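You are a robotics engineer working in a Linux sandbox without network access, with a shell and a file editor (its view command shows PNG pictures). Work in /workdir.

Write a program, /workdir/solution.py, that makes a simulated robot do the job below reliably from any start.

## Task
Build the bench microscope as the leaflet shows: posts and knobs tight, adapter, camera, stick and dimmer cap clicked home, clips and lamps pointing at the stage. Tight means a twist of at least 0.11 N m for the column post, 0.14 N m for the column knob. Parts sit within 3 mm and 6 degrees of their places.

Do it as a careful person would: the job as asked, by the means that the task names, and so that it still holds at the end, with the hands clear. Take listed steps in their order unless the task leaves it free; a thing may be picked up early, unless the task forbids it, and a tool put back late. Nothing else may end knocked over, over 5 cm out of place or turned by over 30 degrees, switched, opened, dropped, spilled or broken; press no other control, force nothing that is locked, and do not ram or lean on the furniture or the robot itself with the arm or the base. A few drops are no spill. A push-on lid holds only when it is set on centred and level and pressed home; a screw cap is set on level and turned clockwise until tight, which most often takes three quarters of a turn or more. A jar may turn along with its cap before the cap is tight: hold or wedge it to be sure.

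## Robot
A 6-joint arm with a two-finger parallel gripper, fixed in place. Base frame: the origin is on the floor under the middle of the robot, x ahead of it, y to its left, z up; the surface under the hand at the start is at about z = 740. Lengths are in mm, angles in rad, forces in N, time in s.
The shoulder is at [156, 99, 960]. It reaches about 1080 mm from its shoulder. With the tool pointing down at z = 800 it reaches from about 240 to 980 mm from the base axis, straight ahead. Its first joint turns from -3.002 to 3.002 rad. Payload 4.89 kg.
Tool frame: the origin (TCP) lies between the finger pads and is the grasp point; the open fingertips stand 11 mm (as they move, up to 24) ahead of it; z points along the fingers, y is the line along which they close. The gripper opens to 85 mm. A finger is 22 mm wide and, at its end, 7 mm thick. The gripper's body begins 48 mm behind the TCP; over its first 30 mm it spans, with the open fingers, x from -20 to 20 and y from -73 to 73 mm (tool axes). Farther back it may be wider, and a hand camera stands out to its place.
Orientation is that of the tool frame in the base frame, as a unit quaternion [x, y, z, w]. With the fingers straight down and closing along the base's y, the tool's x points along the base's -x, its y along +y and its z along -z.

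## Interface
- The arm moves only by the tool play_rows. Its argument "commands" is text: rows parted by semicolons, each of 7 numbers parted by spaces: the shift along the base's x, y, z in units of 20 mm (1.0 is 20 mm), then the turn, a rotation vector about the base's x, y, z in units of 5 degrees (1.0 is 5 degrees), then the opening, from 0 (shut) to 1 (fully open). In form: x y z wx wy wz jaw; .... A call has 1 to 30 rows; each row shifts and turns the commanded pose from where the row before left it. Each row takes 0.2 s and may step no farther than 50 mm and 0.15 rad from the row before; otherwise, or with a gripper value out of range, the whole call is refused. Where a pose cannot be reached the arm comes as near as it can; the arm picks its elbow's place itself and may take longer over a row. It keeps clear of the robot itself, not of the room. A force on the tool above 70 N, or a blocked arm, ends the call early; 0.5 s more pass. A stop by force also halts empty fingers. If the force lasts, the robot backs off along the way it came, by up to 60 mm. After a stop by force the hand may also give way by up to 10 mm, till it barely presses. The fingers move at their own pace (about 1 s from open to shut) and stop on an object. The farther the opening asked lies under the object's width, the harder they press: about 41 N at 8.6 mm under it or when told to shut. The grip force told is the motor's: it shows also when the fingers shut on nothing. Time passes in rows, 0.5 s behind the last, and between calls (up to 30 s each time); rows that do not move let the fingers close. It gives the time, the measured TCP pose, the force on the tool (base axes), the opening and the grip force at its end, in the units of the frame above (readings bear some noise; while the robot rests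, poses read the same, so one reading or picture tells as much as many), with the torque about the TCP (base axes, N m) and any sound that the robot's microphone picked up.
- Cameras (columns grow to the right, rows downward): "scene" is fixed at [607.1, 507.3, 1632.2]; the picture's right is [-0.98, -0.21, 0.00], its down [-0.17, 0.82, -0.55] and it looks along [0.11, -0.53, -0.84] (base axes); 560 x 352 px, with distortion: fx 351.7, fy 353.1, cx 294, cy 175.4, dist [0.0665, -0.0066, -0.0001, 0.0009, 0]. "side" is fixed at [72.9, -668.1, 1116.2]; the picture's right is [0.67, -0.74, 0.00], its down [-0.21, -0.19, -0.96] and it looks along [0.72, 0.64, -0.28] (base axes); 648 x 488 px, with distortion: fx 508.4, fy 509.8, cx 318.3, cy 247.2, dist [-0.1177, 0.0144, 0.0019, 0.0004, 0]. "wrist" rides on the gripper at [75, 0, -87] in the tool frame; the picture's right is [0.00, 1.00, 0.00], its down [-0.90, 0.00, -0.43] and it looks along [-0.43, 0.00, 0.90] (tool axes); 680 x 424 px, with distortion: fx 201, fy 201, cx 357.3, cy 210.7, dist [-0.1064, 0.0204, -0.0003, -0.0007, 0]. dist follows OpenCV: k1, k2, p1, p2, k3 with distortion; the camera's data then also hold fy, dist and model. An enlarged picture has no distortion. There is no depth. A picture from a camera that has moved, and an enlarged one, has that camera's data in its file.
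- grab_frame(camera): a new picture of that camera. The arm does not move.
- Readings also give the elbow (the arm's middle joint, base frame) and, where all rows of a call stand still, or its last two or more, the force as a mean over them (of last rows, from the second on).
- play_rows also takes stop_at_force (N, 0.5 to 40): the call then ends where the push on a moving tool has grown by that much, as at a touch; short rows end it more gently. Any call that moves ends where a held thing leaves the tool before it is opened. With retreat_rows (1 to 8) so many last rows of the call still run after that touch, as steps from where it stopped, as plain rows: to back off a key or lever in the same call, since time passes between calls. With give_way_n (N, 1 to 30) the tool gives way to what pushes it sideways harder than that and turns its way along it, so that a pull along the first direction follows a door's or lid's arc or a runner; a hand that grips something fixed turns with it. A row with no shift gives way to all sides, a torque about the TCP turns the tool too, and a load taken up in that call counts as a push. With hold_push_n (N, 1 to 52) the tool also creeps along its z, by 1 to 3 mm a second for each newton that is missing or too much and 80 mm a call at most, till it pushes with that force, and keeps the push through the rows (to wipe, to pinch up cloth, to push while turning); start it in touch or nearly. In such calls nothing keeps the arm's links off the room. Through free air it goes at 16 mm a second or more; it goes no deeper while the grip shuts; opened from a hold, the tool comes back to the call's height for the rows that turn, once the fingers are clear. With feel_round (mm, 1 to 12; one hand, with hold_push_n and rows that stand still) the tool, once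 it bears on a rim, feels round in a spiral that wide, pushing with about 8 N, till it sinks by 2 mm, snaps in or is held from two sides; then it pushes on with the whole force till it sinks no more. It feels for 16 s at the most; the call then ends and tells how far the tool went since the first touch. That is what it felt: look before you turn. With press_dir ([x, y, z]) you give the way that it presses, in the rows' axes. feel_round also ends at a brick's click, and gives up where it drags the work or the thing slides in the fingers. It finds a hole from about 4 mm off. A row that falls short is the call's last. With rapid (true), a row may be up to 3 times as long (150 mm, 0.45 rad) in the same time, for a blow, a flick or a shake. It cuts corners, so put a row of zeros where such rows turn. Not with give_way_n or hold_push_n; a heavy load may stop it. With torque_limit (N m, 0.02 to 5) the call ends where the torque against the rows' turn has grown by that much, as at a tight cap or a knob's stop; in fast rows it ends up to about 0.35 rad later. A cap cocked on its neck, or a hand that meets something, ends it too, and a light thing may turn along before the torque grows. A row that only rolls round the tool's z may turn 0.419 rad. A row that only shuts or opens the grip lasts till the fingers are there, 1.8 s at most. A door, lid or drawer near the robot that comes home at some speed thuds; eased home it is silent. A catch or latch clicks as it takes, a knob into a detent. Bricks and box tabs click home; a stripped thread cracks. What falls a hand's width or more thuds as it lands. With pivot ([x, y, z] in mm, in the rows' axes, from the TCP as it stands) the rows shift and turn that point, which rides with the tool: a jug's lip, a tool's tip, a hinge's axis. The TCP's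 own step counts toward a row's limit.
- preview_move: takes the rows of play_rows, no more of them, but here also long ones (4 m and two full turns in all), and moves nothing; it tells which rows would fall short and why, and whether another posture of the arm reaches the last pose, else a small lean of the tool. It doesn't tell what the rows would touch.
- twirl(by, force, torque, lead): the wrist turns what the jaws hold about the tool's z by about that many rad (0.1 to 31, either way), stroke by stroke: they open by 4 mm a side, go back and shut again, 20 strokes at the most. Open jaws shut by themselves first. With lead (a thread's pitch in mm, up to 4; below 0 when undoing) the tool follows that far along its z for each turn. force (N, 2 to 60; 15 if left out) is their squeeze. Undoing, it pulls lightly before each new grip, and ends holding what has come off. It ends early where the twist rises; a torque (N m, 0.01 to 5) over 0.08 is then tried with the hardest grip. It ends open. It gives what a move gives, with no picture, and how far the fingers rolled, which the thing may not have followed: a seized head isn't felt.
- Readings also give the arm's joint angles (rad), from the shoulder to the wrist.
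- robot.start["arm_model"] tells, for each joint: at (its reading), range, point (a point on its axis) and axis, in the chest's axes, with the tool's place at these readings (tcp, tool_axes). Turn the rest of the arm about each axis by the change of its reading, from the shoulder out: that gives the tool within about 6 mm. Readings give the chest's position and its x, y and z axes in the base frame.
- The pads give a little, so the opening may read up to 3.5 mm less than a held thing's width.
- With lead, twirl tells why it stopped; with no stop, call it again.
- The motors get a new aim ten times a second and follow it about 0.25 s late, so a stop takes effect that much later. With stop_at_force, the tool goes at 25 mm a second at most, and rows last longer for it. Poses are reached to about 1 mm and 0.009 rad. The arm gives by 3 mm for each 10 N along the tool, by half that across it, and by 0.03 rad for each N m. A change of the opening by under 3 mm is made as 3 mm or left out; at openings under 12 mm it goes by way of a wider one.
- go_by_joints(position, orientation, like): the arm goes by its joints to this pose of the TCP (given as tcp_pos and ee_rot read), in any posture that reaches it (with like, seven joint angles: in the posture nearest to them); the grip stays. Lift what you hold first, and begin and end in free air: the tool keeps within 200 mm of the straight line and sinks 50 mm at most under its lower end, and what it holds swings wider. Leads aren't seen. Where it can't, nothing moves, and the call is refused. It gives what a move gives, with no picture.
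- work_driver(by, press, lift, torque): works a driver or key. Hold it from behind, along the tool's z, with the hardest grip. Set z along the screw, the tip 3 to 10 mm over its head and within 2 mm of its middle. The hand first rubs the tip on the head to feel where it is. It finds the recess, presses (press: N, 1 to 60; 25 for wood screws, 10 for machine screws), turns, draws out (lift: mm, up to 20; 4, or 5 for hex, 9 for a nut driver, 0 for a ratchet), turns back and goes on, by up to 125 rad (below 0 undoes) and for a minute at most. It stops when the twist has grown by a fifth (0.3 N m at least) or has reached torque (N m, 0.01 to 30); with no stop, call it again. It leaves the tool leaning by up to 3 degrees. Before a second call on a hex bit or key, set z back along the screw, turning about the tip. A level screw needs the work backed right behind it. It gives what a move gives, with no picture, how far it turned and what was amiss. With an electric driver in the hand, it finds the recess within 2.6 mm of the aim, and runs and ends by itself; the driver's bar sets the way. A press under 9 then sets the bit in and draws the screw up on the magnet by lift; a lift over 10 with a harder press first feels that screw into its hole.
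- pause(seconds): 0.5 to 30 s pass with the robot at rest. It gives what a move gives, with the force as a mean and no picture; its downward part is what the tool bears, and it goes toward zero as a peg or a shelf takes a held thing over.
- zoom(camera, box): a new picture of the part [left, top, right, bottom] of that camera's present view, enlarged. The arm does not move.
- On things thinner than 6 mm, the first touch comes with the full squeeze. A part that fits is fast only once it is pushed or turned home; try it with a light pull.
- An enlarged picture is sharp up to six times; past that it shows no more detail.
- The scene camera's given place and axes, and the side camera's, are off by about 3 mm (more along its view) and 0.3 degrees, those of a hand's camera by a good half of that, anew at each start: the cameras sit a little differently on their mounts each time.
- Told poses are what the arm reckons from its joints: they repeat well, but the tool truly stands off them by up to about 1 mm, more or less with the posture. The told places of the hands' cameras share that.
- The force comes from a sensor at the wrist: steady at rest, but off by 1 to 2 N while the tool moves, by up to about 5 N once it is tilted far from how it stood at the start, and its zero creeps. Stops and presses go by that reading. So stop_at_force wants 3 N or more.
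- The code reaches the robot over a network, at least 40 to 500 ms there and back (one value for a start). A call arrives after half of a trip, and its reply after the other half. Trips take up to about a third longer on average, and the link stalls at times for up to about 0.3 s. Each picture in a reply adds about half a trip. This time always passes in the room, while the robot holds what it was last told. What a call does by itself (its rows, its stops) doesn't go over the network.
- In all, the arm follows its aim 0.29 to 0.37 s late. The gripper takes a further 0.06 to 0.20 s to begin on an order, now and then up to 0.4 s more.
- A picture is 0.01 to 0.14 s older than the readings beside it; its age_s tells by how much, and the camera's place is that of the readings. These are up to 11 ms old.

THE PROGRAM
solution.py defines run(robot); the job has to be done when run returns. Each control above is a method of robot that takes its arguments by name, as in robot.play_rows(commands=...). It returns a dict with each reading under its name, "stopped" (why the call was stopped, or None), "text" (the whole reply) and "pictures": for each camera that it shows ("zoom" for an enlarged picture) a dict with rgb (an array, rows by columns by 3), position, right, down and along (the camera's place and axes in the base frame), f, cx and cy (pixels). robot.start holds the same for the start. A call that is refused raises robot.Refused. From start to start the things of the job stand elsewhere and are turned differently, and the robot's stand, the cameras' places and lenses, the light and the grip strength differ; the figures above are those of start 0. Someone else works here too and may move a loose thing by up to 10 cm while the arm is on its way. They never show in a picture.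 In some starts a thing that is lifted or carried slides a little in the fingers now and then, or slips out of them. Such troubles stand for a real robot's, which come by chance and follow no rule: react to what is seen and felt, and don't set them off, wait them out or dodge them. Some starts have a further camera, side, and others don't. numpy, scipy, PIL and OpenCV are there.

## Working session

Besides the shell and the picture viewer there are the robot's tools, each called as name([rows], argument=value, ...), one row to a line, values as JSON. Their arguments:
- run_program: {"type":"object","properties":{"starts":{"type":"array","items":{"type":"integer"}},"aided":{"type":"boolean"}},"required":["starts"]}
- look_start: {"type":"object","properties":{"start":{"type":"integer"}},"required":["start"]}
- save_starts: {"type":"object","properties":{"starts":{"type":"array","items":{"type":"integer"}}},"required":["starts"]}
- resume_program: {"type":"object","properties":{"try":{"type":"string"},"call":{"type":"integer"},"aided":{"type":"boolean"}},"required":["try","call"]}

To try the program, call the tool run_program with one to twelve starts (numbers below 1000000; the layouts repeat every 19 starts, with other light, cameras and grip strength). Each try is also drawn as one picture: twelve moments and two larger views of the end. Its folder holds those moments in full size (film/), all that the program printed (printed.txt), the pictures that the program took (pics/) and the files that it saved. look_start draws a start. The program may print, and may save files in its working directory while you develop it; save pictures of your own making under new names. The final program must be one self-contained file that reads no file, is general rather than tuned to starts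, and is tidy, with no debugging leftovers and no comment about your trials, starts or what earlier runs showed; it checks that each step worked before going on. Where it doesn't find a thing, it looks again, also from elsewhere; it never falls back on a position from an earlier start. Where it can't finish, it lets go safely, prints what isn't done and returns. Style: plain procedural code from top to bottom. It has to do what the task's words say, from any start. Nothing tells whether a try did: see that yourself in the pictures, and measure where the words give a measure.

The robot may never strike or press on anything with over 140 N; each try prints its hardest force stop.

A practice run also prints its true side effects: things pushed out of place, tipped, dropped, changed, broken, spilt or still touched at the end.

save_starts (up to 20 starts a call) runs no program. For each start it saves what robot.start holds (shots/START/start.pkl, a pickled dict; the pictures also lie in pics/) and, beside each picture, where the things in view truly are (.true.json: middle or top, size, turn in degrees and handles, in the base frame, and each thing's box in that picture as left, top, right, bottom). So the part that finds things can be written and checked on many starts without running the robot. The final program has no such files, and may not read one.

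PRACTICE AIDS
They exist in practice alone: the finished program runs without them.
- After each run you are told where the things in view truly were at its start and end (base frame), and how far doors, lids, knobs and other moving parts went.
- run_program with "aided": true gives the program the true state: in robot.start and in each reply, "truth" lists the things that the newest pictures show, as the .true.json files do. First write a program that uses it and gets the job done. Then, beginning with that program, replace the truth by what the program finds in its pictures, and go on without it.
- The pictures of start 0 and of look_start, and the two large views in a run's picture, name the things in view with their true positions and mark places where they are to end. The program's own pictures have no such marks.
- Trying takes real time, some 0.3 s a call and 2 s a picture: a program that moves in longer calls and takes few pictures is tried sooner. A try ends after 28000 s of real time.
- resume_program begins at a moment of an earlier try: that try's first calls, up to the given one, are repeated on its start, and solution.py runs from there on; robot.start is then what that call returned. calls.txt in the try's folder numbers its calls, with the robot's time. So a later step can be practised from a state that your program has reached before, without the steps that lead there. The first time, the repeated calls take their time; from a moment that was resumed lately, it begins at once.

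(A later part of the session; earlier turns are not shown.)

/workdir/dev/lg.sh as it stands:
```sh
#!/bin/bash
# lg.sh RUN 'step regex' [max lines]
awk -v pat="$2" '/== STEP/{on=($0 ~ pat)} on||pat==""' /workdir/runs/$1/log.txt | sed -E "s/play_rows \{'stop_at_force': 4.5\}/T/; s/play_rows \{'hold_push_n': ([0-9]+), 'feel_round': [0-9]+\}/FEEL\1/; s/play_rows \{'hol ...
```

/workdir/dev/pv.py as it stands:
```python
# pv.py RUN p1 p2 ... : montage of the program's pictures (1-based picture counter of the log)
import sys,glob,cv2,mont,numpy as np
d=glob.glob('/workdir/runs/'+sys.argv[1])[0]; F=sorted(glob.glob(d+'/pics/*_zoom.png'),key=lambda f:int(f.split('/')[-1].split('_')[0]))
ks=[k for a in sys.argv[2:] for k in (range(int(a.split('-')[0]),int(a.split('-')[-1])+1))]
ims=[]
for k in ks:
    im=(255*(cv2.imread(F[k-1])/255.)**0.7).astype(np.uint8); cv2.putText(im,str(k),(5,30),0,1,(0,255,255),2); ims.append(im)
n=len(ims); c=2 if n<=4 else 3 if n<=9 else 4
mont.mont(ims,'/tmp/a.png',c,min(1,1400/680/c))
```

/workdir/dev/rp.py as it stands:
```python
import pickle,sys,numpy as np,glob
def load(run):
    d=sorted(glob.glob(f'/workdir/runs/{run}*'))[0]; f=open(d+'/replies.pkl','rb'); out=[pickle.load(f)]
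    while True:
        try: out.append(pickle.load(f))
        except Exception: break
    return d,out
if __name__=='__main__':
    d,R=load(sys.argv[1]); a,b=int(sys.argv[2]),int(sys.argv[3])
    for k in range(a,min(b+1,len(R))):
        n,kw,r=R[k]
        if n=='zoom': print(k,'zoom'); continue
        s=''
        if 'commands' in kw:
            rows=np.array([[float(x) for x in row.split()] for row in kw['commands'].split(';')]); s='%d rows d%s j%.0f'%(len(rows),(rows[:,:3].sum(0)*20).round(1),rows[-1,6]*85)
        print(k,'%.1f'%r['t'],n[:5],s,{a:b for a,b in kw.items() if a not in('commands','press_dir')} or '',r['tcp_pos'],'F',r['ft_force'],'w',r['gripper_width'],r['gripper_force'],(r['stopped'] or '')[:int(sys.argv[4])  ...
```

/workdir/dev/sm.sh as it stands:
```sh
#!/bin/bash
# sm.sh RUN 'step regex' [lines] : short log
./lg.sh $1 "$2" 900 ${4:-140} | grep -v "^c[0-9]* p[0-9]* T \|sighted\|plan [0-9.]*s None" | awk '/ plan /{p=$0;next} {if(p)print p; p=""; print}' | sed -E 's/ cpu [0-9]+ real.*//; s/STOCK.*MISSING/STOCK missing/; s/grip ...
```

run_program(starts=[78,79,80,81,82,83,84,85,86,87])

```text
start 78: the program ran to its end; ended at 1839 s after 941 calls; force stops 0; side effects: none; picture: runs/023_start78/film.png
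truly, at the start (base frame, mm): stage plate middle [650.0, 193.0, 760.0], turned -88.0 degrees; stage clip middle [574.0, 311.0, 749.0], turned -143.0 degrees; spacer tube middle [648.0, 426.0, 753.0], turned 1.0 degrees; stage clip middle [552.0, 191.0, 748.0], turned -136.0 degrees; spacer tube middle [664.0, 266.0, 785.0], turned -177.0 degrees; lens arm middle [808.0, 208.0, 765.0], turned -90.0 degrees; ring light middle [755.0, -120.0, 764.0], turned -90.0 degrees; zoom lens middle [692.0, -196.0, 790.0], turned 64.0 degrees; small monitor middle [847.0, -132.0, 787.0], turned -90.0 degrees; side lamp middle [928.0, -137.0, 776.0], turned 109.0 degrees; side lamp middle [882.0, -243.0, 784.0], turned -99.0 degrees; column post middle [855.0, 350.0, 800.0], turned 180.0 degrees; column post middle [855.0, 306.0, 800.0], turned 180.0 degrees; column knob middle [720.0, 346.0, 760.0], turned 180.0 degrees; column knob middle [720.0, 286.0, 760.0], turned 180.0 degrees; mount adapter middle [755.0, -277.0, 759.0], turned 180.0 degrees
truly, at the end (base frame, mm): stage plate middle [702.0, 27.0, 770.0], turned -90.0 degrees; stage clip middle [702.0, 65.0, 771.0], turned -91.0 degrees; spacer tube middle [788.0, 58.0, 803.0], turned -60.0 degrees; stage clip middle [702.0, -10.0, 771.0], turned 90.0 degrees; spacer tube middle [788.0, -2.0, 803.0], turned 168.0 degrees; lens arm middle [739.0, 42.0, 856.0], turned -90.0 degrees; ring light middle [702.0, 28.0, 854.0], turned -30.0 degrees; zoom lens middle [702.0, 27.0, 868.0], turned 80.0 degrees; small monitor middle [763.0, 87.0, 899.0], turned -90.0 degrees; side lamp middle [749.0, 100.0, 790.0], turned -124.0 degrees; side lamp middle [749.0, -45.0, 790.0], turned 124.0 degrees; column post middle [788.0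, -2.0, 819.0], turned 156.0 degrees; column post middle [788.0, 58.0, 819.0], turned 171.0 degrees; column knob middle [788.0, -2.0, 872.0], turned 137.0 degrees; column knob middle [788.0, 58.0, 872.0], turned 86.0 degrees; mount adapter middle [701.0, 27.0, 913.0], turned -164.0 degrees
column post: there is no room to take the column post; trying again
The microscope is built.

start 79: the program ran to its end; ended at 1812 s after 871 calls; force stops 0; side effects: none; picture: runs/023_start79/film.png
truly, at the start (base frame, mm): stage plate middle [550.0, 193.0, 760.0], turned -88.0 degrees; stage clip middle [489.0, 365.0, 751.0], turned -73.0 degrees; spacer tube middle [686.0, 323.0, 785.0], turned 24.0 degrees; stage clip middle [481.0, 302.0, 752.0], turned 161.0 degrees; spacer tube middle [483.0, 81.0, 785.0], turned 132.0 degrees; lens arm middle [708.0, 208.0, 765.0], turned -90.0 degrees; ring light middle [655.0, -120.0, 764.0], turned -90.0 degrees; zoom lens middle [819.0, -129.0, 782.0], turned -78.0 degrees; small monitor middle [747.0, -132.0, 787.0], turned -90.0 degrees; side lamp middle [712.0, -211.0, 784.0], turned -77.0 degrees; side lamp middle [796.0, -250.0, 776.0], turned -157.0 degrees; column post middle [755.0, 350.0, 800.0], turned -180.0 degrees; column post middle [755.0, 306.0, 800.0], turned -180.0 degrees; column knob middle [619.0, 373.0, 760.0], turned 48.0 degrees; column knob middle [620.0, 286.0, 760.0], turned -180.0 degrees; mount adapter middle [655.0, -277.0, 759.0], turned -180.0 degrees
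truly, at the end (base frame, mm): stage plate middle [602.0, 28.0, 770.0], turned -90.0 degrees; stage clip middle [603.0, -9.0, 771.0], turned 90.0 degrees; spacer tube middle [688.0, -2.0, 803.0], turned 10.0 degrees; stage clip middle [602.0, 65.0, 771.0], turned -91.0 degrees; spacer tube middle [688.0, 58.0, 803.0], turned 117.0 degrees; lens arm middle [640.0, 43.0, 856.0], turned -90.0 degrees; ring light middle [603.0, 29.0, 854.0], turned -60.0 degrees; zoom lens middle [603.0, 29.0, 868.0], turned -78.0 degrees; small monitor middle [663.0, 88.0, 899.0], turned -90.0 degrees; side lamp middle [649.0, -44.0, 790.0], turned 123.0 degrees; side lamp middle [648.0, 100.0, 790.0], turned -124.0 degrees; column post middle [688.0, -2.0, 819.0], turned 111.0 degrees; column post middle [688.0, 58.0, 819.0], turned 171.0 degrees; column knob middle [688.0, -2.0, 872.0], turned 9.0 degrees; column knob middle [688.0, 58.0, 872.0], turned 85.0 degrees; mount adapter middle [602.0, 29.0, 913.0], turned -166.0 degrees
The microscope is built.

start 80: the program ran to its end; ended at 2415 s after 1383 calls; force stops 0; side effects: scope lamp1 on the floor; picture: runs/023_start80/film.png
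truly, at the start (base frame, mm): stage plate middle [550.0, 143.0, 760.0], turned -88.0 degrees; stage clip middle [562.0, 310.0, 753.0], turned 127.0 degrees; spacer tube middle [667.0, 341.0, 777.0], turned -89.0 degrees; stage clip middle [483.0, 273.0, 754.0], turned 71.0 degrees; spacer tube middle [489.0, 67.0, 785.0], turned 129.0 degrees; lens arm middle [708.0, 158.0, 765.0], turned -90.0 degrees; ring light middle [786.0, -45.0, 764.0], turned 91.0 degrees; zoom lens middle [639.0, -196.0, 790.0], turned 129.0 degrees; small monitor middle [747.0, -182.0, 787.0], turned -90.0 degrees; side lamp middle [802.0, -206.0, 776.0], turned -68.0 degrees; side lamp middle [785.0, -349.0, 784.0], turned -47.0 degrees; column post middle [755.0, 300.0, 800.0], turned 180.0 degrees; column post middle [755.0, 256.0, 800.0], turned 180.0 degrees; column knob middle [620.0, 296.0, 760.0], turned 180.0 degrees; column knob middle [704.0, 267.0, 760.0], turned -75.0 degrees; mount adapter middle [646.0, -311.0, 759.0], turned -34.0 degrees
truly, at the end (base frame, mm): stage plate middle [603.0, -20.0, 770.0], turned -90.0 degrees; stage clip middle [603.0, 17.0, 771.0], turned -90.0 degrees; spacer tube middle [689.0, 9.0, 803.0], turned -149.0 degrees; stage clip middle [604.0, -58.0, 771.0], turned 88.0 degrees; spacer tube middle [689.0, -51.0, 803.0], turned 144.0 degrees; lens arm middle [640.0, -6.0, 856.0], turned -90.0 degrees; ring light middle [604.0, -21.0, 854.0], turned 31.0 degrees; zoom lens middle [604.0, -21.0, 868.0], turned 145.0 degrees; small monitor middle [664.0, 38.0, 899.0], turned -90.0 degrees; side lamp middle [650.0, -93.0, 790.0], turned 123.0 degrees; side lamp middle [-46.0, -426.0, 9.0], turned -71.0 degrees; column post middle [689.0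, -51.0, 819.0], turned 111.0 degrees; column post middle [689.0, 9.0, 819.0], turned 156.0 degrees; column knob middle [689.0, -51.0, 872.0], turned 139.0 degrees; column knob middle [689.0, 9.0, 872.0], turned -178.0 degrees; mount adapter middle [603.0, -21.0, 913.0], turned -1.0 degrees
Not done: side lamp

start 81: the program ran to its end; ended at 1677 s after 874 calls; force stops 0; side effects: none; picture: runs/023_start81/film.png
truly, at the start (base frame, mm): stage plate middle [600.0, 193.0, 760.0], turned -88.0 degrees; stage clip middle [597.0, 372.0, 751.0], turned -58.0 degrees; spacer tube middle [873.0, 382.0, 777.0], turned 36.0 degrees; stage clip middle [535.0, 270.0, 753.0], turned 78.0 degrees; spacer tube middle [860.0, 184.0, 777.0], turned -25.0 degrees; lens arm middle [758.0, 208.0, 765.0], turned -90.0 degrees; ring light middle [858.0, -163.0, 760.0], turned 82.0 degrees; zoom lens middle [745.0, -223.0, 790.0], turned -173.0 degrees; small monitor middle [797.0, -132.0, 787.0], turned -90.0 degrees; side lamp middle [798.0, -222.0, 786.0], turned 180.0 degrees; side lamp middle [798.0, -282.0, 786.0], turned 180.0 degrees; column post middle [805.0, 350.0, 800.0], turned 180.0 degrees; column post middle [805.0, 306.0, 800.0], turned 180.0 degrees; column knob middle [724.0, 313.0, 760.0], turned 0.0 degrees; column knob middle [624.0, 277.0, 760.0], turned -8.0 degrees; mount adapter middle [631.0, -257.0, 759.0], turned 86.0 degrees
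truly, at the end (base frame, mm): stage plate middle [652.0, 28.0, 770.0], turned -90.0 degrees; stage clip middle [653.0, -10.0, 771.0], turned 90.0 degrees; spacer tube middle [739.0, 58.0, 803.0], turned -70.0 degrees; stage clip middle [653.0, 65.0, 771.0], turned -87.0 degrees; spacer tube middle [739.0, -3.0, 803.0], turned -24.0 degrees; lens arm middle [690.0, 42.0, 856.0], turned -90.0 degrees; ring light middle [653.0, 26.0, 854.0], turned -128.0 degrees; zoom lens middle [653.0, 26.0, 868.0], turned -158.0 degrees; small monitor middle [713.0, 86.0, 898.0], turned -90.0 degrees; side lamp middle [700.0, 99.0, 790.0], turned -123.0 degrees; side lamp middle [699.0, -44.0, 790.0], turned 123.0 degrees; column post middle [739.0, -2.0, 819.0], turned 110.0 degrees; column post middle [739.0, 58.0, 819.0], turned 172.0 degrees; column knob middle [739.0, 58.0, 872.0], turned 6.0 degrees; column knob middle [739.0, -2.0, 872.0], turned -32.0 degrees; mount adapter middle [652.0, 26.0, 913.0], turned 116.0 degrees
The microscope is built.

start 82: the program ran to its end; ended at 1662 s after 886 calls; force stops 0; side effects: none; picture: runs/023_start82/film.png
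truly, at the start (base frame, mm): stage plate middle [700.0, 93.0, 760.0], turned -88.0 degrees; stage clip middle [721.0, 280.0, 752.0], turned -90.0 degrees; spacer tube middle [959.0, 278.0, 777.0], turned 25.0 degrees; stage clip middle [731.0, 196.0, 753.0], turned -131.0 degrees; spacer tube middle [640.0, 236.0, 785.0], turned -180.0 degrees; lens arm middle [858.0, 108.0, 765.0], turned -90.0 degrees; ring light middle [957.0, -171.0, 760.0], turned -180.0 degrees; zoom lens middle [797.0, -241.0, 790.0], turned 109.0 degrees; small monitor middle [897.0, -232.0, 787.0], turned -90.0 degrees; side lamp middle [936.0, -243.0, 784.0], turned 159.0 degrees; side lamp middle [953.0, -366.0, 776.0], turned -7.0 degrees; column post middle [905.0, 250.0, 800.0], turned -180.0 degrees; column post middle [905.0, 206.0, 800.0], turned -180.0 degrees; column knob middle [857.0, 288.0, 752.0], turned -171.0 degrees; column knob middle [770.0, 186.0, 760.0], turned -180.0 degrees; mount adapter middle [748.0, -349.0, 759.0], turned -19.0 degrees
truly, at the end (base frame, mm): stage plate middle [752.0, -72.0, 770.0], turned -90.0 degrees; stage clip middle [753.0, -109.0, 771.0], turned 89.0 degrees; spacer tube middle [839.0, -102.0, 803.0], turned -79.0 degrees; stage clip middle [752.0, -35.0, 771.0], turned -90.0 degrees; spacer tube middle [839.0, -43.0, 803.0], turned 166.0 degrees; lens arm middle [790.0, -58.0, 856.0], turned -90.0 degrees; ring light middle [752.0, -74.0, 854.0], turned -180.0 degrees; zoom lens middle [753.0, -74.0, 868.0], turned 125.0 degrees; small monitor middle [813.0, -13.0, 898.0], turned -89.0 degrees; side lamp middle [799.0, 0.0, 790.0], turned -123.0 degrees; side lamp middle [800.0, -145.0, 790.0], turned 123.0 degrees; column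 post middle [839.0, -42.0, 819.0], turned 157.0 degrees; column post middle [839.0, -102.0, 819.0], turned 111.0 degrees; column knob middle [839.0, -42.0, 872.0], turned -138.0 degrees; column knob middle [839.0, -102.0, 872.0], turned -174.0 degrees; mount adapter middle [751.0, -74.0, 913.0], turned -3.0 degrees
The microscope is built.

start 83: the program ran to its end; ended at 1893 s after 936 calls; force stops 0; side effects: none; picture: runs/023_start83/film.png
truly, at the start (base frame, mm): stage plate middle [550.0, 193.0, 760.0], turned -88.0 degrees; stage clip middle [607.0, 341.0, 753.0], turned -153.0 degrees; spacer tube middle [699.0, 435.0, 753.0], turned -178.0 degrees; stage clip middle [495.0, 305.0, 753.0], turned 67.0 degrees; spacer tube middle [707.0, 297.0, 785.0], turned -6.0 degrees; lens arm middle [708.0, 208.0, 765.0], turned -90.0 degrees; ring light middle [806.0, 5.0, 761.0], turned 9.0 degrees; zoom lens middle [655.0, -204.0, 790.0], turned -90.0 degrees; small monitor middle [747.0, -132.0, 787.0], turned -90.0 degrees; side lamp middle [748.0, -222.0, 786.0], turned -180.0 degrees; side lamp middle [702.0, -256.0, 784.0], turned 121.0 degrees; column post middle [755.0, 350.0, 800.0], turned -180.0 degrees; column post middle [755.0, 306.0, 800.0], turned -180.0 degrees; column knob middle [652.0, 393.0, 753.0], turned -175.0 degrees; column knob middle [620.0, 286.0, 760.0], turned -180.0 degrees; mount adapter middle [626.0, -293.0, 759.0], turned -61.0 degrees
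truly, at the end (base frame, mm): stage plate middle [602.0, 28.0, 770.0], turned -90.0 degrees; stage clip middle [603.0, -10.0, 771.0], turned 90.0 degrees; spacer tube middle [688.0, 58.0, 803.0], turned 165.0 degrees; stage clip middle [603.0, 65.0, 771.0], turned -90.0 degrees; spacer tube middle [689.0, -2.0, 803.0], turned -110.0 degrees; lens arm middle [639.0, 42.0, 856.0], turned -90.0 degrees; ring light middle [603.0, 26.0, 854.0], turned -5.0 degrees; zoom lens middle [604.0, 26.0, 869.0], turned -74.0 degrees; small monitor middle [663.0, 86.0, 899.0], turned -89.0 degrees; side lamp middle [649.0, -45.0, 790.0], turned 124.0 degrees; side lamp middle [649.0, 99.0, 790.0], turned -123.0 degrees; column post middle [688.0, -2.0, 819.0], turned 111.0 degrees; column post middle [688.0, 58.0, 819.0], turned 170.0 degrees; column knob middle [688.0, 58.0, 872.0], turned 110.0 degrees; column knob middle [688.0, -2.0, 872.0], turned 101.0 degrees; mount adapter middle [603.0, 26.0, 914.0], turned -30.0 degrees
The microscope is built.

start 84: the program ran to its end; ended at 1782 s after 901 calls; force stops 0; side effects: none; picture: runs/023_start84/film.png
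truly, at the start (base frame, mm): stage plate middle [600.0, 93.0, 760.0], turned -88.0 degrees; stage clip middle [536.0, 242.0, 756.0], turned -34.0 degrees; spacer tube middle [860.0, 281.0, 777.0], turned 179.0 degrees; stage clip middle [586.0, 180.0, 761.0], turned 56.0 degrees; spacer tube middle [734.0, 329.0, 753.0], turned -1.0 degrees; lens arm middle [758.0, 108.0, 765.0], turned -90.0 degrees; ring light middle [824.0, -91.0, 764.0], turned -91.0 degrees; zoom lens middle [683.0, -380.0, 790.0], turned 117.0 degrees; small monitor middle [797.0, -232.0, 787.0], turned -90.0 degrees; side lamp middle [750.0, -305.0, 784.0], turned -103.0 degrees; side lamp middle [745.0, -349.0, 784.0], turned -170.0 degrees; column post middle [805.0, 250.0, 800.0], turned 180.0 degrees; column post middle [805.0, 206.0, 800.0], turned 180.0 degrees; column knob middle [629.0, 233.0, 760.0], turned -100.0 degrees; column knob middle [670.0, 186.0, 760.0], turned 180.0 degrees; mount adapter middle [618.0, -397.0, 759.0], turned -98.0 degrees
truly, at the end (base frame, mm): stage plate middle [652.0, -74.0, 770.0], turned -90.0 degrees; stage clip middle [654.0, -36.0, 771.0], turned -88.0 degrees; spacer tube middle [739.0, -104.0, 803.0], turned 165.0 degrees; stage clip middle [652.0, -111.0, 771.0], turned 91.0 degrees; spacer tube middle [739.0, -43.0, 803.0], turned 166.0 degrees; lens arm middle [689.0, -59.0, 856.0], turned -90.0 degrees; ring light middle [653.0, -74.0, 854.0], turned -151.0 degrees; zoom lens middle [653.0, -75.0, 868.0], turned 148.0 degrees; small monitor middle [713.0, -15.0, 898.0], turned -89.0 degrees; side lamp middle [700.0, -1.0, 790.0], turned -122.0 degrees; side lamp middle [699.0, -146.0, 790.0], turned 123.0 degrees; column post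 middle [739.0, -103.0, 819.0], turned 110.0 degrees; column post middle [739.0, -43.0, 819.0], turned 170.0 degrees; column knob middle [739.0, -43.0, 872.0], turned -141.0 degrees; column knob middle [739.0, -103.0, 872.0], turned -174.0 degrees; mount adapter middle [652.0, -75.0, 913.0], turned -67.0 degrees
The microscope is built.

start 85: the program ran to its end; ended at 1937 s after 883 calls; force stops 0; side effects: none; picture: runs/023_start85/film.png
truly, at the start (base frame, mm): stage plate middle [550.0, 143.0, 760.0], turned -88.0 degrees; stage clip middle [489.0, 309.0, 751.0], turned -47.0 degrees; spacer tube middle [825.0, 98.0, 777.0], turned 21.0 degrees; stage clip middle [551.0, 279.0, 753.0], turned 120.0 degrees; spacer tube middle [707.0, 279.0, 785.0], turned 139.0 degrees; lens arm middle [708.0, 158.0, 765.0], turned -90.0 degrees; ring light middle [770.0, -85.0, 764.0], turned 142.0 degrees; zoom lens middle [593.0, -328.0, 790.0], turned 124.0 degrees; small monitor middle [747.0, -182.0, 787.0], turned -90.0 degrees; side lamp middle [789.0, -207.0, 784.0], turned 6.0 degrees; side lamp middle [810.0, -298.0, 776.0], turned 57.0 degrees; column post middle [755.0, 300.0, 800.0], turned 180.0 degrees; column post middle [755.0, 256.0, 800.0], turned 180.0 degrees; column knob middle [613.0, 350.0, 753.0], turned 26.0 degrees; column knob middle [620.0, 236.0, 760.0], turned 180.0 degrees; mount adapter middle [689.0, -324.0, 759.0], turned 43.0 degrees
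truly, at the end (base frame, mm): stage plate middle [602.0, -21.0, 770.0], turned -90.0 degrees; stage clip middle [603.0, -58.0, 771.0], turned 90.0 degrees; spacer tube middle [689.0, 8.0, 803.0], turned 19.0 degrees; stage clip middle [602.0, 16.0, 771.0], turned -90.0 degrees; spacer tube middle [689.0, -51.0, 803.0], turned 125.0 degrees; lens arm middle [640.0, -6.0, 856.0], turned -90.0 degrees; ring light middle [603.0, -20.0, 854.0], turned 113.0 degrees; zoom lens middle [603.0, -20.0, 868.0], turned 154.0 degrees; small monitor middle [664.0, 38.0, 899.0], turned -90.0 degrees; side lamp middle [649.0, -93.0, 790.0], turned 124.0 degrees; side lamp middle [649.0, 51.0, 790.0], turned -123.0 degrees; column post middle [689.0, -51.0, 819.0], turned 110.0 degrees; column post middle [689.0, 9.0, 819.0], turned 156.0 degrees; column knob middle [689.0, 9.0, 872.0], turned -46.0 degrees; column knob middle [689.0, -51.0, 872.0], turned 155.0 degrees; mount adapter middle [602.0, -20.0, 913.0], turned 73.0 degrees
The microscope is built.

start 86: the program ran to its end; ended at 2440 s after 1112 calls; force stops 0; side effects: none; picture: runs/023_start86/film.png
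truly, at the start (base frame, mm): stage plate middle [650.0, 93.0, 760.0], turned -88.0 degrees; stage clip middle [648.0, 259.0, 753.0], turned 128.0 degrees; spacer tube middle [746.0, 229.0, 785.0], turned 77.0 degrees; stage clip middle [554.0, 186.0, 748.0], turned 118.0 degrees; spacer tube middle [863.0, -1.0, 785.0], turned 118.0 degrees; lens arm middle [808.0, 108.0, 765.0], turned -90.0 degrees; ring light middle [744.0, -221.0, 764.0], turned -91.0 degrees; zoom lens middle [738.0, -294.0, 790.0], turned 34.0 degrees; small monitor middle [847.0, -232.0, 787.0], turned -90.0 degrees; side lamp middle [921.0, -254.0, 776.0], turned 83.0 degrees; side lamp middle [894.0, -437.0, 755.0], turned -130.0 degrees; column post middle [855.0, 250.0, 800.0], turned 180.0 degrees; column post middle [855.0, 206.0, 800.0], turned 180.0 degrees; column knob middle [729.0, 277.0, 760.0], turned 81.0 degrees; column knob middle [694.0, 229.0, 760.0], turned 94.0 degrees; mount adapter middle [748.0, -367.0, 759.0], turned -178.0 degrees
truly, at the end (base frame, mm): stage plate middle [703.0, -71.0, 770.0], turned -90.0 degrees; stage clip middle [702.0, -33.0, 771.0], turned -90.0 degrees; spacer tube middle [790.0, -100.0, 803.0], turned 62.0 degrees; stage clip middle [703.0, -108.0, 771.0], turned 90.0 degrees; spacer tube middle [790.0, -40.0, 803.0], turned 104.0 degrees; lens arm middle [740.0, -56.0, 856.0], turned -90.0 degrees; ring light middle [704.0, -71.0, 854.0], turned -46.0 degrees; zoom lens middle [704.0, -71.0, 868.0], turned 51.0 degrees; small monitor middle [764.0, -11.0, 898.0], turned -89.0 degrees; side lamp middle [750.0, -143.0, 790.0], turned 123.0 degrees; side lamp middle [750.0, 1.0, 790.0], turned -124.0 degrees; column post middle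 [789.0, -40.0, 819.0], turned 155.0 degrees; column post middle [790.0, -100.0, 819.0], turned 111.0 degrees; column knob middle [789.0, -40.0, 872.0], turned -62.0 degrees; column knob middle [790.0, -100.0, 872.0], turned 70.0 degrees; mount adapter middle [703.0, -71.0, 913.0], turned -148.0 degrees
stage clip: the stage clip slipped out of the fingers; trying again
The microscope is built.

start 87: the program ran to its end; ended at 2055 s after 944 calls; force stops 0; side effects: none; picture: runs/023_start87/film.png
truly, at the start (base frame, mm): stage plate middle [550.0, 143.0, 760.0], turned -88.0 degrees; stage clip middle [539.0, 343.0, 747.0], turned 28.0 degrees; spacer tube middle [482.0, 268.0, 785.0], turned 78.0 degrees; stage clip middle [537.0, 212.0, 753.0], turned 168.0 degrees; spacer tube middle [824.0, 80.0, 777.0], turned 31.0 degrees; lens arm middle [708.0, 158.0, 765.0], turned -90.0 degrees; ring light middle [655.0, -170.0, 764.0], turned -90.0 degrees; zoom lens middle [655.0, -254.0, 790.0], turned -90.0 degrees; small monitor middle [747.0, -182.0, 787.0], turned -90.0 degrees; side lamp middle [782.0, -239.0, 784.0], turned 89.0 degrees; side lamp middle [717.0, -355.0, 784.0], turned 75.0 degrees; column post middle [755.0, 300.0, 800.0], turned 180.0 degrees; column post middle [755.0, 256.0, 800.0], turned 180.0 degrees; column knob middle [626.0, 316.0, 760.0], turned -120.0 degrees; column knob middle [597.0, 248.0, 760.0], turned 20.0 degrees; mount adapter middle [594.0, -323.0, 759.0], turned -131.0 degrees
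truly, at the end (base frame, mm): stage plate middle [602.0, -22.0, 770.0], turned -90.0 degrees; stage clip middle [602.0, -59.0, 771.0], turned 90.0 degrees; spacer tube middle [689.0, -53.0, 803.0], turned -27.0 degrees; stage clip middle [602.0, 15.0, 771.0], turned -91.0 degrees; spacer tube middle [689.0, 8.0, 803.0], turned 8.0 degrees; lens arm middle [640.0, -8.0, 856.0], turned -90.0 degrees; ring light middle [604.0, -23.0, 854.0], turned -60.0 degrees; zoom lens middle [604.0, -23.0, 868.0], turned -74.0 degrees; small monitor middle [663.0, 37.0, 899.0], turned -90.0 degrees; side lamp middle [649.0, -95.0, 790.0], turned 123.0 degrees; side lamp middle [649.0, 49.0, 790.0], turned -123.0 degrees; column post middle [689.0, -52.0, 819.0], turned 110.0 degrees; column post middle [689.0, 8.0, 819.0], turned 155.0 degrees; column knob middle [689.0, 8.0, 872.0], turned -171.0 degrees; column knob middle [689.0, -52.0, 872.0], turned -16.0 degrees; mount adapter middle [603.0, -23.0, 913.0], turned -101.0 degrees
dimmer cap: the dimmer cap slipped out of the fingers; trying again
The microscope is built.
```

```bash
cd /workdir/dev; export OMP_NUM_THREADS=1 OPENBLAS_NUM_THREADS=1; ./lg.sh 023_start80 'STEP 8 ' 45 200 | cut -c1-200
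```

```text
c393 p114 == STEP 8 side lamp cpu 76 real 1116 mem 302
c399 p117 inspect True 0.67 (181.2 -182.4 -25.7 t1 y-68) moved 0.6 
c399 p117 plan 1.1s cost 7.3 w16 lean 345 open 26/26 tilt 16/15 at [ 0.9 0. 73.1] to (30.0 -74.0 -11.0 t0 y123)
c407 p118 picked w 16.0 last look q0.75 s1.00 [ 0.2 -0.4 -0. ] err [-0.3 0. -0.1]
c410 p119 grip ok w 16.0 0.69 0.71 0.70 0.68 0.62 [-0.1 -0.2 -0. ] [ 1.3 0.2 -0.8]
c414 p120 grip ok w 16.0 0.76 0.78 0.77 0.73 0.78 [-0.2 -0.5 -0.2] [ 0.3 0. -0.1]
c415 p121 sighted e0.77 s0.58 [-0.2 0.1 0. ]
c420 p121 sink True off [-0.2 0.3 -0.1] F [ 0. -1. -0.2]
c428 p123 inspect True 0.70 (30.2 -73.5 -11.6 t1 y123) moved 0.9 misfit 0.5 -0.6 1.3 0.3
```

```bash
cd /workdir/dev; for s in 78 79 80 81 82 83 84 85 86 87; do echo -n "$s: "; grep -A3 "== STEP \(2[0-9]\|4[0-9]\|5[0-9]\) " ../runs/023_start$s/log.txt | grep inspect | sed -E 's/.*inspect (True|False) ([0-9.]+) .*misfit ([-0-9. ]+)/\1 \2 [\3]/; s/True //' | tr '\n' ' '; echo; done; ./sm.sh 023_start78 'STEP 4 ' 24 150
```

```text
78: 0.75 [0.1 0.3 0.0 0.0] 0.76 [0.4 0.6 0.0 -0.5] 0.66 [0.3 -0.8 1.5 0.8] 1076 c549 p169 inspect 0.66 (137.3 165.0 -18.0 t0 y-0) moved 0.2  0.74 [0.2 -0.1 0.0 0.0] 0.74 [0.1 0.1 0.0 -0.6] 0.61 [0.2 -0.3 1.2 0.8] 0.65 [0.3 -0.5 1.2 -0.4] 0.61 [0.0 -0.2 2.2 0.2] 
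79: 0.73 [0.9 0.5 0.0 -0.2] 0.76 [0.3 0.2 0.0 -0.9] 0.63 [0.6 -0.3 1.3 0.3] 1016 c483 p138 inspect 0.65 (137.1 164.9 -17.9 t0 y-0) moved 0.2  0.75 [1.3 0.9 0.0 -0.1] 0.75 [0.5 0.2 0.0 -0.8] 0.65 [1.1 -0.5 1.0 0.2] 0.66 [1.0 -0.5 1.2 -0.5] 0.57 [0.0 -0.8 0.0 0.3] 
80: 0.72 [1.6 0.7 0.0 -2.0] 0.77 [1.5 0.9 0.0 -0.4] 0.70 [1.5 -0.7 1.5 -0.1] 1326 c727 p258 inspect 0.65 (137.0 164.9 -17.9 t0 y-0) moved 0.1  0.75 [2.3 0.3 0.0 -1.8] 0.78 [1.8 0.6 0.0 -0.2] 0.66 [2.0 -0.3 1.2 -0.2] 2077 c1146 p362 inspect False 0.24 (263.2 264.9 -18.1 t84 y8) moved 1.1  0.59 [0.0 -0.6 0.0 0.1] 
81: 0.77 [0.2 0.5 0.0 -0.4] 0.77 [0.6 0.8 0.0 2.9] 0.74 [0.5 -0.8 1.2 0.6]  876 c436 p129 inspect 0.70 (137.1 165.0 -18.0 t0 y-0) moved 0.3  0.75 [0.8 0.3 0.0 -0.3] 0.79 [0.8 0.4 0.0 2.9] 0.69 [1.1 -0.2 1.0 0.4] 0.72 [0.8 -0.3 1.1 0.6] 0.61 [0.0 0.5 4.8 0.4] 
82: 0.72 [1.0 0.4 0.0 -0.4] 0.77 [0.6 1.0 0.0 -0.1] 0.76 [1.0 -1.0 1.3 -0.2]  958 c494 p141 inspect 0.66 (136.8 165.1 -18.0 t0 y0) moved 0.1  0.75 [1.5 0.4 0.0 -0.4] 0.77 [1.3 -0.1 0.0 -0.1] 0.67 [1.3 -0.3 1.3 -0.1] 0.70 [0.8 -0.4 1.2 -0.0] 0.63 [0.0 -0.1 1.5 0.5] 
83: 0.75 [0.7 0.1 0.0 0.4] 0.78 [0.8 0.5 0.0 0.1] 0.71 [0.6 -0.5 1.3 0.9] 1041 c498 p141 inspect 0.68 (137.2 164.8 -18.1 t0 y-0) moved 0.2  0.77 [1.2 0.1 0.0 0.5] 0.79 [0.9 0.8 0.0 0.2] 0.63 [0.8 -0.0 1.1 0.9] 0.68 [0.9 -0.1 1.0 0.8] 0.61 [0.0 -0.5 0.0 0.5] 
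84: 0.76 [1.0 0.5 0.0 0.8] 0.78 [1.4 0.6 0.0 1.8] 0.72 [1.0 -0.8 1.3 0.2]  978 c475 p137 inspect 0.67 (137.5 164.8 -17.9 t0 y-0) moved 0.3  0.78 [1.2 0.2 0.0 0.8] 0.80 [1.6 0.6 0.0 1.7] 0.66 [1.0 -0.2 1.2 0.4] 0.68 [1.7 -0.1 1.3 1.0] 0.62 [0.0 -0.3 0.0 -0.0] 
85: 0.77 [1.2 0.0 0.0 -0.2] 0.78 [0.4 0.7 0.0 -0.1] 0.63 [1.5 -0.3 1.2 0.3] 1008 c443 p129 inspect 0.65 (137.1 165.1 -17.7 t0 y0) moved 0.3  0.79 [1.5 0.3 0.0 -0.1] 0.76 [0.8 0.7 0.0 -0.2] 0.67 [1.6 -0.3 1.3 0.8] 0.72 [0.8 -0.1 1.2 0.6] 0.60 [0.0 -0.4 0.0 -0.1] 
86: 0.78 [1.2 0.4 0.0 0.4] 0.76 [1.4 1.0 0.0 -0.3] 0.65 [1.4 -0.3 1.1 1.4] 1325 c590 p176 inspect 0.69 (137.1 165.0 -17.9 t0 y-0) moved 0.2  0.73 [1.8 0.1 0.0 0.4] 0.79 [1.8 0.4 0.0 -0.3] 0.78 [2.6 -1.1 1.0 1.8] 0.69 [1.4 -0.0 1.2 -0.5] 0.63 [0.0 -1.4 1.1 0.3] 
87: 0.75 [0.4 0.1 0.0 0.1] 0.77 [0.7 0.4 0.0 -0.8] 0.68 [0.2 -0.5 1.0 -0.8] 1196 c541 p166 inspect 0.64 (137.1 165.0 -17.9 t0 y0) moved 0.1  0.77 [0.5 0.4 0.0 0.1] 0.78 [0.9 0.6 0.0 -0.8] 0.72 [0.3 -0.5 1.1 -0.3] 0.71 [1.0 -0.3 1.2 0.2] 0.60 [0.0 -0.6 0.0 0.3] 
c203 p66 == STEP 4 column post
c209 p69 inspect True 0.54 (135.4 322.2 -17.9 t0 y-13) moved 0.7 
c209 p69 plan 0.1s cost 2.2 w16 lean 0 tilt 0/0 at [ 0. 0. 88.] to (68.0 -30.0 0.0 t0 y-30)
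c217 p70 picked w 16.0 q0.55 s1.00 [ 0. -0.1 -0. ] err [ 0.5 0. -0.6]
c220 p71 grip ok w16.0 q0.67 [-0.1 -0. -0. ] [ 0.1 -0.1 0. ]
c224 p72 grip ok w16.0 q0.60 [ 0.1 -0.1 0.1] [ 0. -0.2 -0. ]
c230 p73 sink True off [0.1 0.2 3.2] F [ 0.5 0.4 -3.8]
c231 p73 twirl {'by': 30, 'torque': 0.16, 'lead': 1} [ 69.6 -29.6 88.5] F [0.0, 0.6, -1.1] w 24.8 [18.326]
c232 p73 twirl {'by': 30, 'torque': 0.16, 'lead': 1} [ 69.2 -30. 88.6] F [0.4, 0.3, -1.2] w 24.8 the twist at the wrist rose to the torque asked for [
c239 p75 inspect True 0.60 (68.6 -30.0 -0.8 t0 y-26) moved 1.1 misfit 0.7 -0.8 0.0 0.0
```

```bash
cd /workdir/dev; ./sm.sh 023_start80 'STEP 9 ' 40 170; echo; grep -A14 "STEP 48" ../runs/023_start86/log.txt | cut -c1-170;  grep sighted ../runs/023_start86/log.txt | awk '{print $5,$6,$7,$8,$9,$10}' | tr '\n' ' '
```

```text
c428 p123 == STEP 9 side lamp
c434 p126 inspect True 0.65 (163.2 -324.8 -17.5 t0 y-48) moved 0.3 
c434 p126 plan 1.0s cost 5.5 w18 lean 330 tilt 30/30 at [-7.1 0. 39.9] to (30.0 74.0 -11.0 t0 y-123)
c442 p127 picked w 18.0 q0.66 s1.00 [-0. -0. -0.] err [-0.4 0. -0.1]
c445 p128 grip ok w18.0 q0.35 [-0.1 -0.2 -0.2] [-0.6 0.4 -0.1]
c450 p129 grip SLIP w18.0 q0.36 [ 0.8 -1.2 -0.7] [ 7. -3.8 13.3]
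c453 p130 grip SLIP w18.0 q0.39 [ 0.1 -0. 0.1] [-0.5 0.1 -0.1]
c457 p131 grip ok w18.0 q0.37 [ 0.1 0.1 -0. ] [-0. 0.6 -0.1]
c462 p132 PUSH9 [32.3 80.4 39.2] F [-2.5, -0.7, 7.4] w 18.0
c464 p132 play_rows {'stop_at_force': 7} [33.5 79.5 39.3] F [-0.7, 0.3, -0.5] w 18.0
c465 p132 play_rows {'stop_at_force': 7} [31.7 80.4 39.5] F [-0.4, -0.2, 0.4] w 18.0
c466 p132 play_rows {'stop_at_force': 7} [33.3 80.7 39.6] F [0.0, 0.2, 0.3] w 18.0
c469 p132 sink True off [-0.7 -1.1 0. ] F [-0.9 0. 2.8]
c470 p132  [32. 78.8 27.6] F [-0.3, 0.8, 0.6] w 37.3 ['thud, thud, thud']
c476 p134 inspect False 0.65 (30.0 74.0 -11.0 t0 y-123) moved 0.0 misfit 0.0 0.0 0.1 0.1
c526 p159 STOCK cpu 15 cap:0.78 plate:0.89 clip:0.76 clip:0.76 post:0.71 post:0.65 tube:0.87 tube:0.87 lamp:0.70 arm:0.70 camera:0.53 monitor:0.62 light:0.70 lens:0.72 ad
c538 p165 inspect False 0.25 (279.6 147.0 -9.5 t98 y5) moved 2.0 
c588 p190 STOCK cpu 15 cap:0.78 plate:0.89 clip:0.76 clip:0.76 post:0.71 post:0.65 tube:0.87 tube:0.87 lamp:0.70 arm:0.70 camera:0.52 monitor:0.64 light:0.66 lens:0.71 ad
c594 p193 inspect False 0.26 (269.9 165.2 -15.0 t90 y172) moved 0.0 
c644 p218 STOCK cpu 15 cap:0.78 plate:0.89 clip:0.76 clip:0.76 post:0.71 post:0.65 tube:0.87 tube:0.87 lamp:0.70 arm:0.70 camera:0.57 monitor:0.65 light:0.64 lens:0.69 ad
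c659 p224 inspect False 0.23 (279.4 176.4 -8.8 t96 y-178) moved 23.6 
c1132 p356 == STEP 9 side lamp
c1146 p362 inspect False 0.24 (263.2 264.9 -18.1 t84 y8) moved 1.1 
c1198 p387 STOCK cpu 12 cap:0.78 plate:0.89 clip:0.75 clip:0.78 post:0.71 post:0.65 tube:0.87 tube:0.87 lamp:0.66 arm:0.59 knob:0.74 knob:0.76 light:0.85 lens:0.74 adapte
c1210 p393 inspect False 0.24 (266.2 218.2 43.8 t172 y-72) moved 8.1 
c1260 p418 STOCK cpu 11 cap:0.78 plate:0.89 clip:0.75 clip:0.78 post:0.71 post:0.65 tube:0.87 tube:0.87 lamp:0.66 arm:0.59 knob:0.74 knob:0.76 light:0.85 lens:0.74 adapte
c1267 p421 inspect False 0.23 (-194.6 -458.3 -28.4 t4 y-90) moved 0.0 
c1317 p446 STOCK cpu 11 cap:0.78 plate:0.89 clip:0.75 clip:0.78 post:0.71 post:0.65 tube:0.87 tube:0.87 lamp:0.66 arm:0.59 knob:0.74 knob:0.76 light:0.85 lens:0.74 adapte
c1323 p449 inspect False 0.21 (281.8 147.3 -15.7 t88 y10) moved 0.0 

2205 c988 p268 == STEP 48 side lamp cpu 128 real 2758 mem 307
2211 c992 p270 inspect True 0.78 (32.0 -72.2 -12.1 t1 y125) moved 1.5 misfit 2.6 -1.1 1.0 1.8
2211 c992 p270 plan 0.1s cost 18.4 w18 lean 0 open 24/28 tilt 1/0 at [-8.5  2.3 44.2] to (32.0 -72.3 -11.0 t0 y123)
2232 c1001 p271 picked w 17.5 last look q0.85 s0.88 [-0.6  0.2  0. ] err [ 0.4  0.  -0.1]
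2235 c1004 p271 sink True off [-0.8  0.1 -0.6] F [-1.9  0.2  0.8]
2249 c1012 p273 inspect True 0.61 (32.3 -72.0 -11.8 t1 y122) moved 1.2 misfit 3.0 -0.8 1.1 -0.6
2249 c1012 p273 plan 0.6s cost 8.0 w16 lean 330 open 26/26 tilt 31/30 at [-3.4  0.  73.7] to (30.1 -74.0 -11.0 t0 y123)
2268 c1020 p274 picked w 16.0 last look q0.79 s0.83 [-0.1 -0.3  0. ] err [ 0.5  0.  -0.2]
2273 c1023 p275 grip ok w 16.0 0.74 0.37 0.34 0.37 0.38 [-0.3  0.3 -0.3] [-0.1  0.1  0.1]
2282 c1028 p276 grip ok w 16.0 0.73 0.39 0.52 0.53 0.34 [ 0.1 -0.1 -0. ] [ 0.1  0.  -0. ]
2282 c1029 p277 sighted e0.66 s0.55 [1.1 0.4 0. ]
2289 c1032 p277     play_rows {'stop_at_force': 4.5} [ 33.7 -75.7  72.3] F [-1.9, -0.5, 1.5] w 16.0 stopped in row 7: TOUCH; the commanded pos []
2291 c1033 p277     play_rows {'hold_push_n': 9} [ 33.6 -75.9  72.2] F [-3.0, 0.3, 10.4] w 16.0  []
2295 c1035 p277     play_rows {'stop_at_force': 7} [ 34.1 -76.3  73.4] F [-2.0, -0.9, 1.0] w 16.0 stopped in row 11: TOUCH; the commanded po []
2298 c1036 p277     play_rows {'stop_at_force': 7} [ 31.5 -76.4  73.6] F [-1.7, -1.1, 0.8] w 16.0 stopped in row 11: TOUCH; the commanded po []
e0.75 s0.63 [ 0.1 -0. 0. e0.83 s0.61 [0.2 0.2 0.1]  e0.81 s0.58 [0.1 0.2 0. ] e0.79 s0.61 [-0.1 0.1 0. ] e0.83 s0.51 [0.2 0.1 0. ] e0.88 s0.45 [0.2 0.3 0. ] e0.76 s0.47 [0.5 1.1 0. ] e0.80 s0.42 [ 0.5 0.9 -0. e0.74 s0.35 [1. 0.4 0. ] e0.66 s0.43 [-0.2 0.6 -0. ] e0.70 s0.11 [0. 0.9 0. ] e0.66 s0.16 [ 0.2 0.8 -0. e0.84 s0.24 [0. 0.8 0. ] e0.59 s0.38 [-0.2 -0. -0. ] e0.86 s0.81 [ 0.1 -0.1 0. e0.76 s0.49 [-0. -0.3 0. ] e0.84 s0.25 [-0.2 -0.7 0. ] e0.57 s0.24 [-0.1 -0.5 0. ] e0.93 s0.85 [ 0.1 -1.3 0. e0.66 s0.55 [1.1 0.4 0. ] e0.65 s0.55 [1. 0.5 0. ] 
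```

```bash
cd /workdir/dev; export OMP_NUM_THREADS=1 OPENBLAS_NUM_THREADS=1; ./lg.sh 023_start80 'STEP 9 ' 18 200 | cut -c1-200 | grep -i "plan\|grip\|sighted"; python rp.py 023_start80 442 473 | cut -c1-200; python pv.py 023_start80 127-132
```

```text
c434 p126 plan 1.0s cost 5.5 w18 lean 330 open 28/28 tilt 30/30 at [-7.1 0. 39.9] to (30.0 74.0 -11.0 t0 y-123)
c445 p128 grip ok w 18.0 0.35 0.37 0.24 0.36 0.44 [-0.1 -0.2 -0.2] [-0.6 0.4 -0.1]
c450 p129 grip SLIP w 18.0 0.36 0.40 0.35 0.46 0.33 [ 0.8 -1.2 -0.7] [ 7. -3.8 13.3]
c453 p130 grip SLIP w 18.0 0.39 0.46 0.41 0.42 0.41 [ 0.1 -0. 0.1] [-0.5 0.1 -0.1]
c457 p131 grip ok w 18.0 0.37 0.40 0.32 0.34 0.39 [ 0.1 0.1 -0. ] [-0. 0.6 -0.1]
c458 p132 sighted e0.84 s0.46 [-0.1 0.2 0. ]
442 903.1 play_ 1 rows d[0. 0. 0.] j0  [779.1, -340.4, 788.6] F [-0.5, 0.2, 0.3] w 18.0 50.8 
443 905.2 play_ 7 rows d[ 0.  0. 16.] j0 {'stop_at_force': 8} [779.2, -340.4, 804.7] F [0.3, 0.5, -1.0] w 18.0 51.1 
444 907.1 play_ 6 rows d[  0.    0.  103.3] j0  [779.2, -340.5, 908.0] F [0.3, 0.3, 0.1] w 18.0 50.8 
445 zoom
446 908.3 play_ 1 rows d[ 0.   0.  21.9] j0  [779.1, -340.5, 930.0] F [0.0, 0.5, -0.7] w 18.0 51.4 
447 912.2 play_ 16 rows d[-124.   399.7  -22.2] j0  [655.0, 59.3, 907.8] F [-0.2, -0.4, 0.5] w 18.0 50.7 
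448 916.3 play_ 17 rows d[ -0.3  -0.7 -76. ] j0 {'stop_at_force': 4.5} [655.1, 59.1, 831.5] F [-0.3, -0.5, -0.8] w 18.0 51.1 
449 917.4 play_ 2 rows d[-0.2 -0.3 -7.7] j0 {'stop_at_force': 4.5} [655.3, 59.1, 823.4] F [-0.3, 0.5, -0.6] w 18.0 50.8 
450 zoom
451 919.7 play_ 7 rows d[ 0.  0. 16.] j0 {'stop_at_force': 8} [654.9, 58.4, 839.5] F [-0.5, 0.5, -1.2] w 18.0 50.7 
452 921.2 play_ 4 rows d[ 0.   0.  68.2] j0  [654.7, 58.5, 908.3] F [-0.6, 0.1, -1.5] w 18.0 50.8 
453 zoom
454 922.9 play_ 4 rows d[-1.6 -0.4  0.3] j0  [653.5, 58.5, 908.8] F [-0.8, 0.3, -0.9] w 18.0 50.5 
455 927.0 play_ 17 rows d[ -0.4  -0.3 -76.5] j0 {'stop_at_force': 4.5} [653.3, 58.2, 831.3] F [-0.8, 0.4, 0.0] w 18.0 50.7 
456 928.1 play_ 2 rows d[-0.1 -0.  -7. ] j0 {'stop_at_force': 4.5} [653.1, 58.1, 824.4] F [-0.4, 0.0, 0.4] w 18.0 51.3 
457 zoom
458 zoom
459 929.6 play_ 2 rows d[-0.2  0.2 -8.1] j0 {'stop_at_force': 4.5} [653.3, 58.0, 816.5] F [-0.5, 0.1, -0.7] w 18.0 50.3 
460 930.6 play_ 2 rows d[-0.2  0.2 -7.2] j0 {'stop_at_force': 4.5} [652.4, 58.8, 808.7] F [-0.8, 0.5, -0.5] w 18.0 50.8 
461 932.5 play_ 7 rows d[ 0.  0. -8.] j0 {'stop_at_force': 4.5} [652.5, 58.7, 805.8] F [-0.4, -0.2, 0.1] w 18.0 50.8 stopped in row 6: the force on
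462 934.0 play_ 4 rows d[0. 0. 0.] j0 {'hold_push_n': 9} [652.7, 58.8, 805.7] F [-2.5, -0.7, 7.4] w 18.0 51.0 
463 934.9 play_ 1 rows d[0.  0.  2.8] j0  [652.7, 58.7, 805.7] F [-0.4, -0.2, -0.2] w 18.0 50.8 
464 937.6 play_ 11 rows d[ 1.6 -0.4 -4. ] j0 {'stop_at_force': 7} [653.9, 57.9, 805.8] F [-0.7, 0.3, -0.5] w 18.0 51.1 stopped in row 11: the force o
465 940.4 play_ 11 rows d[-2.4  0.4 -4.1] j0 {'stop_at_force': 7} [652.1, 58.8, 806.0] F [-0.4, -0.2, 0.4] w 18.0 50.9 stopped in row 11: the force o
466 943.1 play_ 11 rows d[ 1.5  0.8 -4.3] j0 {'stop_at_force': 7} [653.7, 59.1, 806.1] F [0.0, 0.2, 0.3] w 18.0 50.6 stopped in row 11: the force o
467 946.0 play_ 11 rows d[-1.5 -2.  -4.4] j0 {'stop_at_force': 7} [652.3, 57.1, 802.5] F [1.1, -0.8, 0.3] w 18.0 50.0 
468 947.1 play_ 2 rows d[ 0.   0.  -2.4] j0 {'stop_at_force': 4.5} [652.4, 57.2, 799.2] F [0.0, 0.3, -0.2] w 18.0 50.9 
469 948.8 play_ 5 rows d[ 0.  0. -5.] j0 {'stop_at_force': 4.5} [652.2, 57.2, 795.3] F [-0.9, 0.0, 2.8] w 18.0 51.6 
470 950.1 play_ 1 rows d[0. 0. 0.] j37  [652.4, 57.2, 794.1] F [-0.3, 0.8, 0.6] w 37.3 0.1 
471 951.2 play_ 2 rows d[ 0.  0. 12.] j37  [651.5, 57.8, 806.1] F [-0.4, 0.4, -0.9] w 37.3 0.1 
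472 952.9 play_ 5 rows d[ 0.   0.  83.9] j37  [651.7, 57.9, 890.8] F [-0.3, -0.1, -0.8] w 37.3 0.1 
473 957.2 play_ 18 rows d[11.8 67.9  1.8] j85  [663.4, 125.3, 892.2] F [0.2, 0.1, -0.5] w 85.1 0.0 
```

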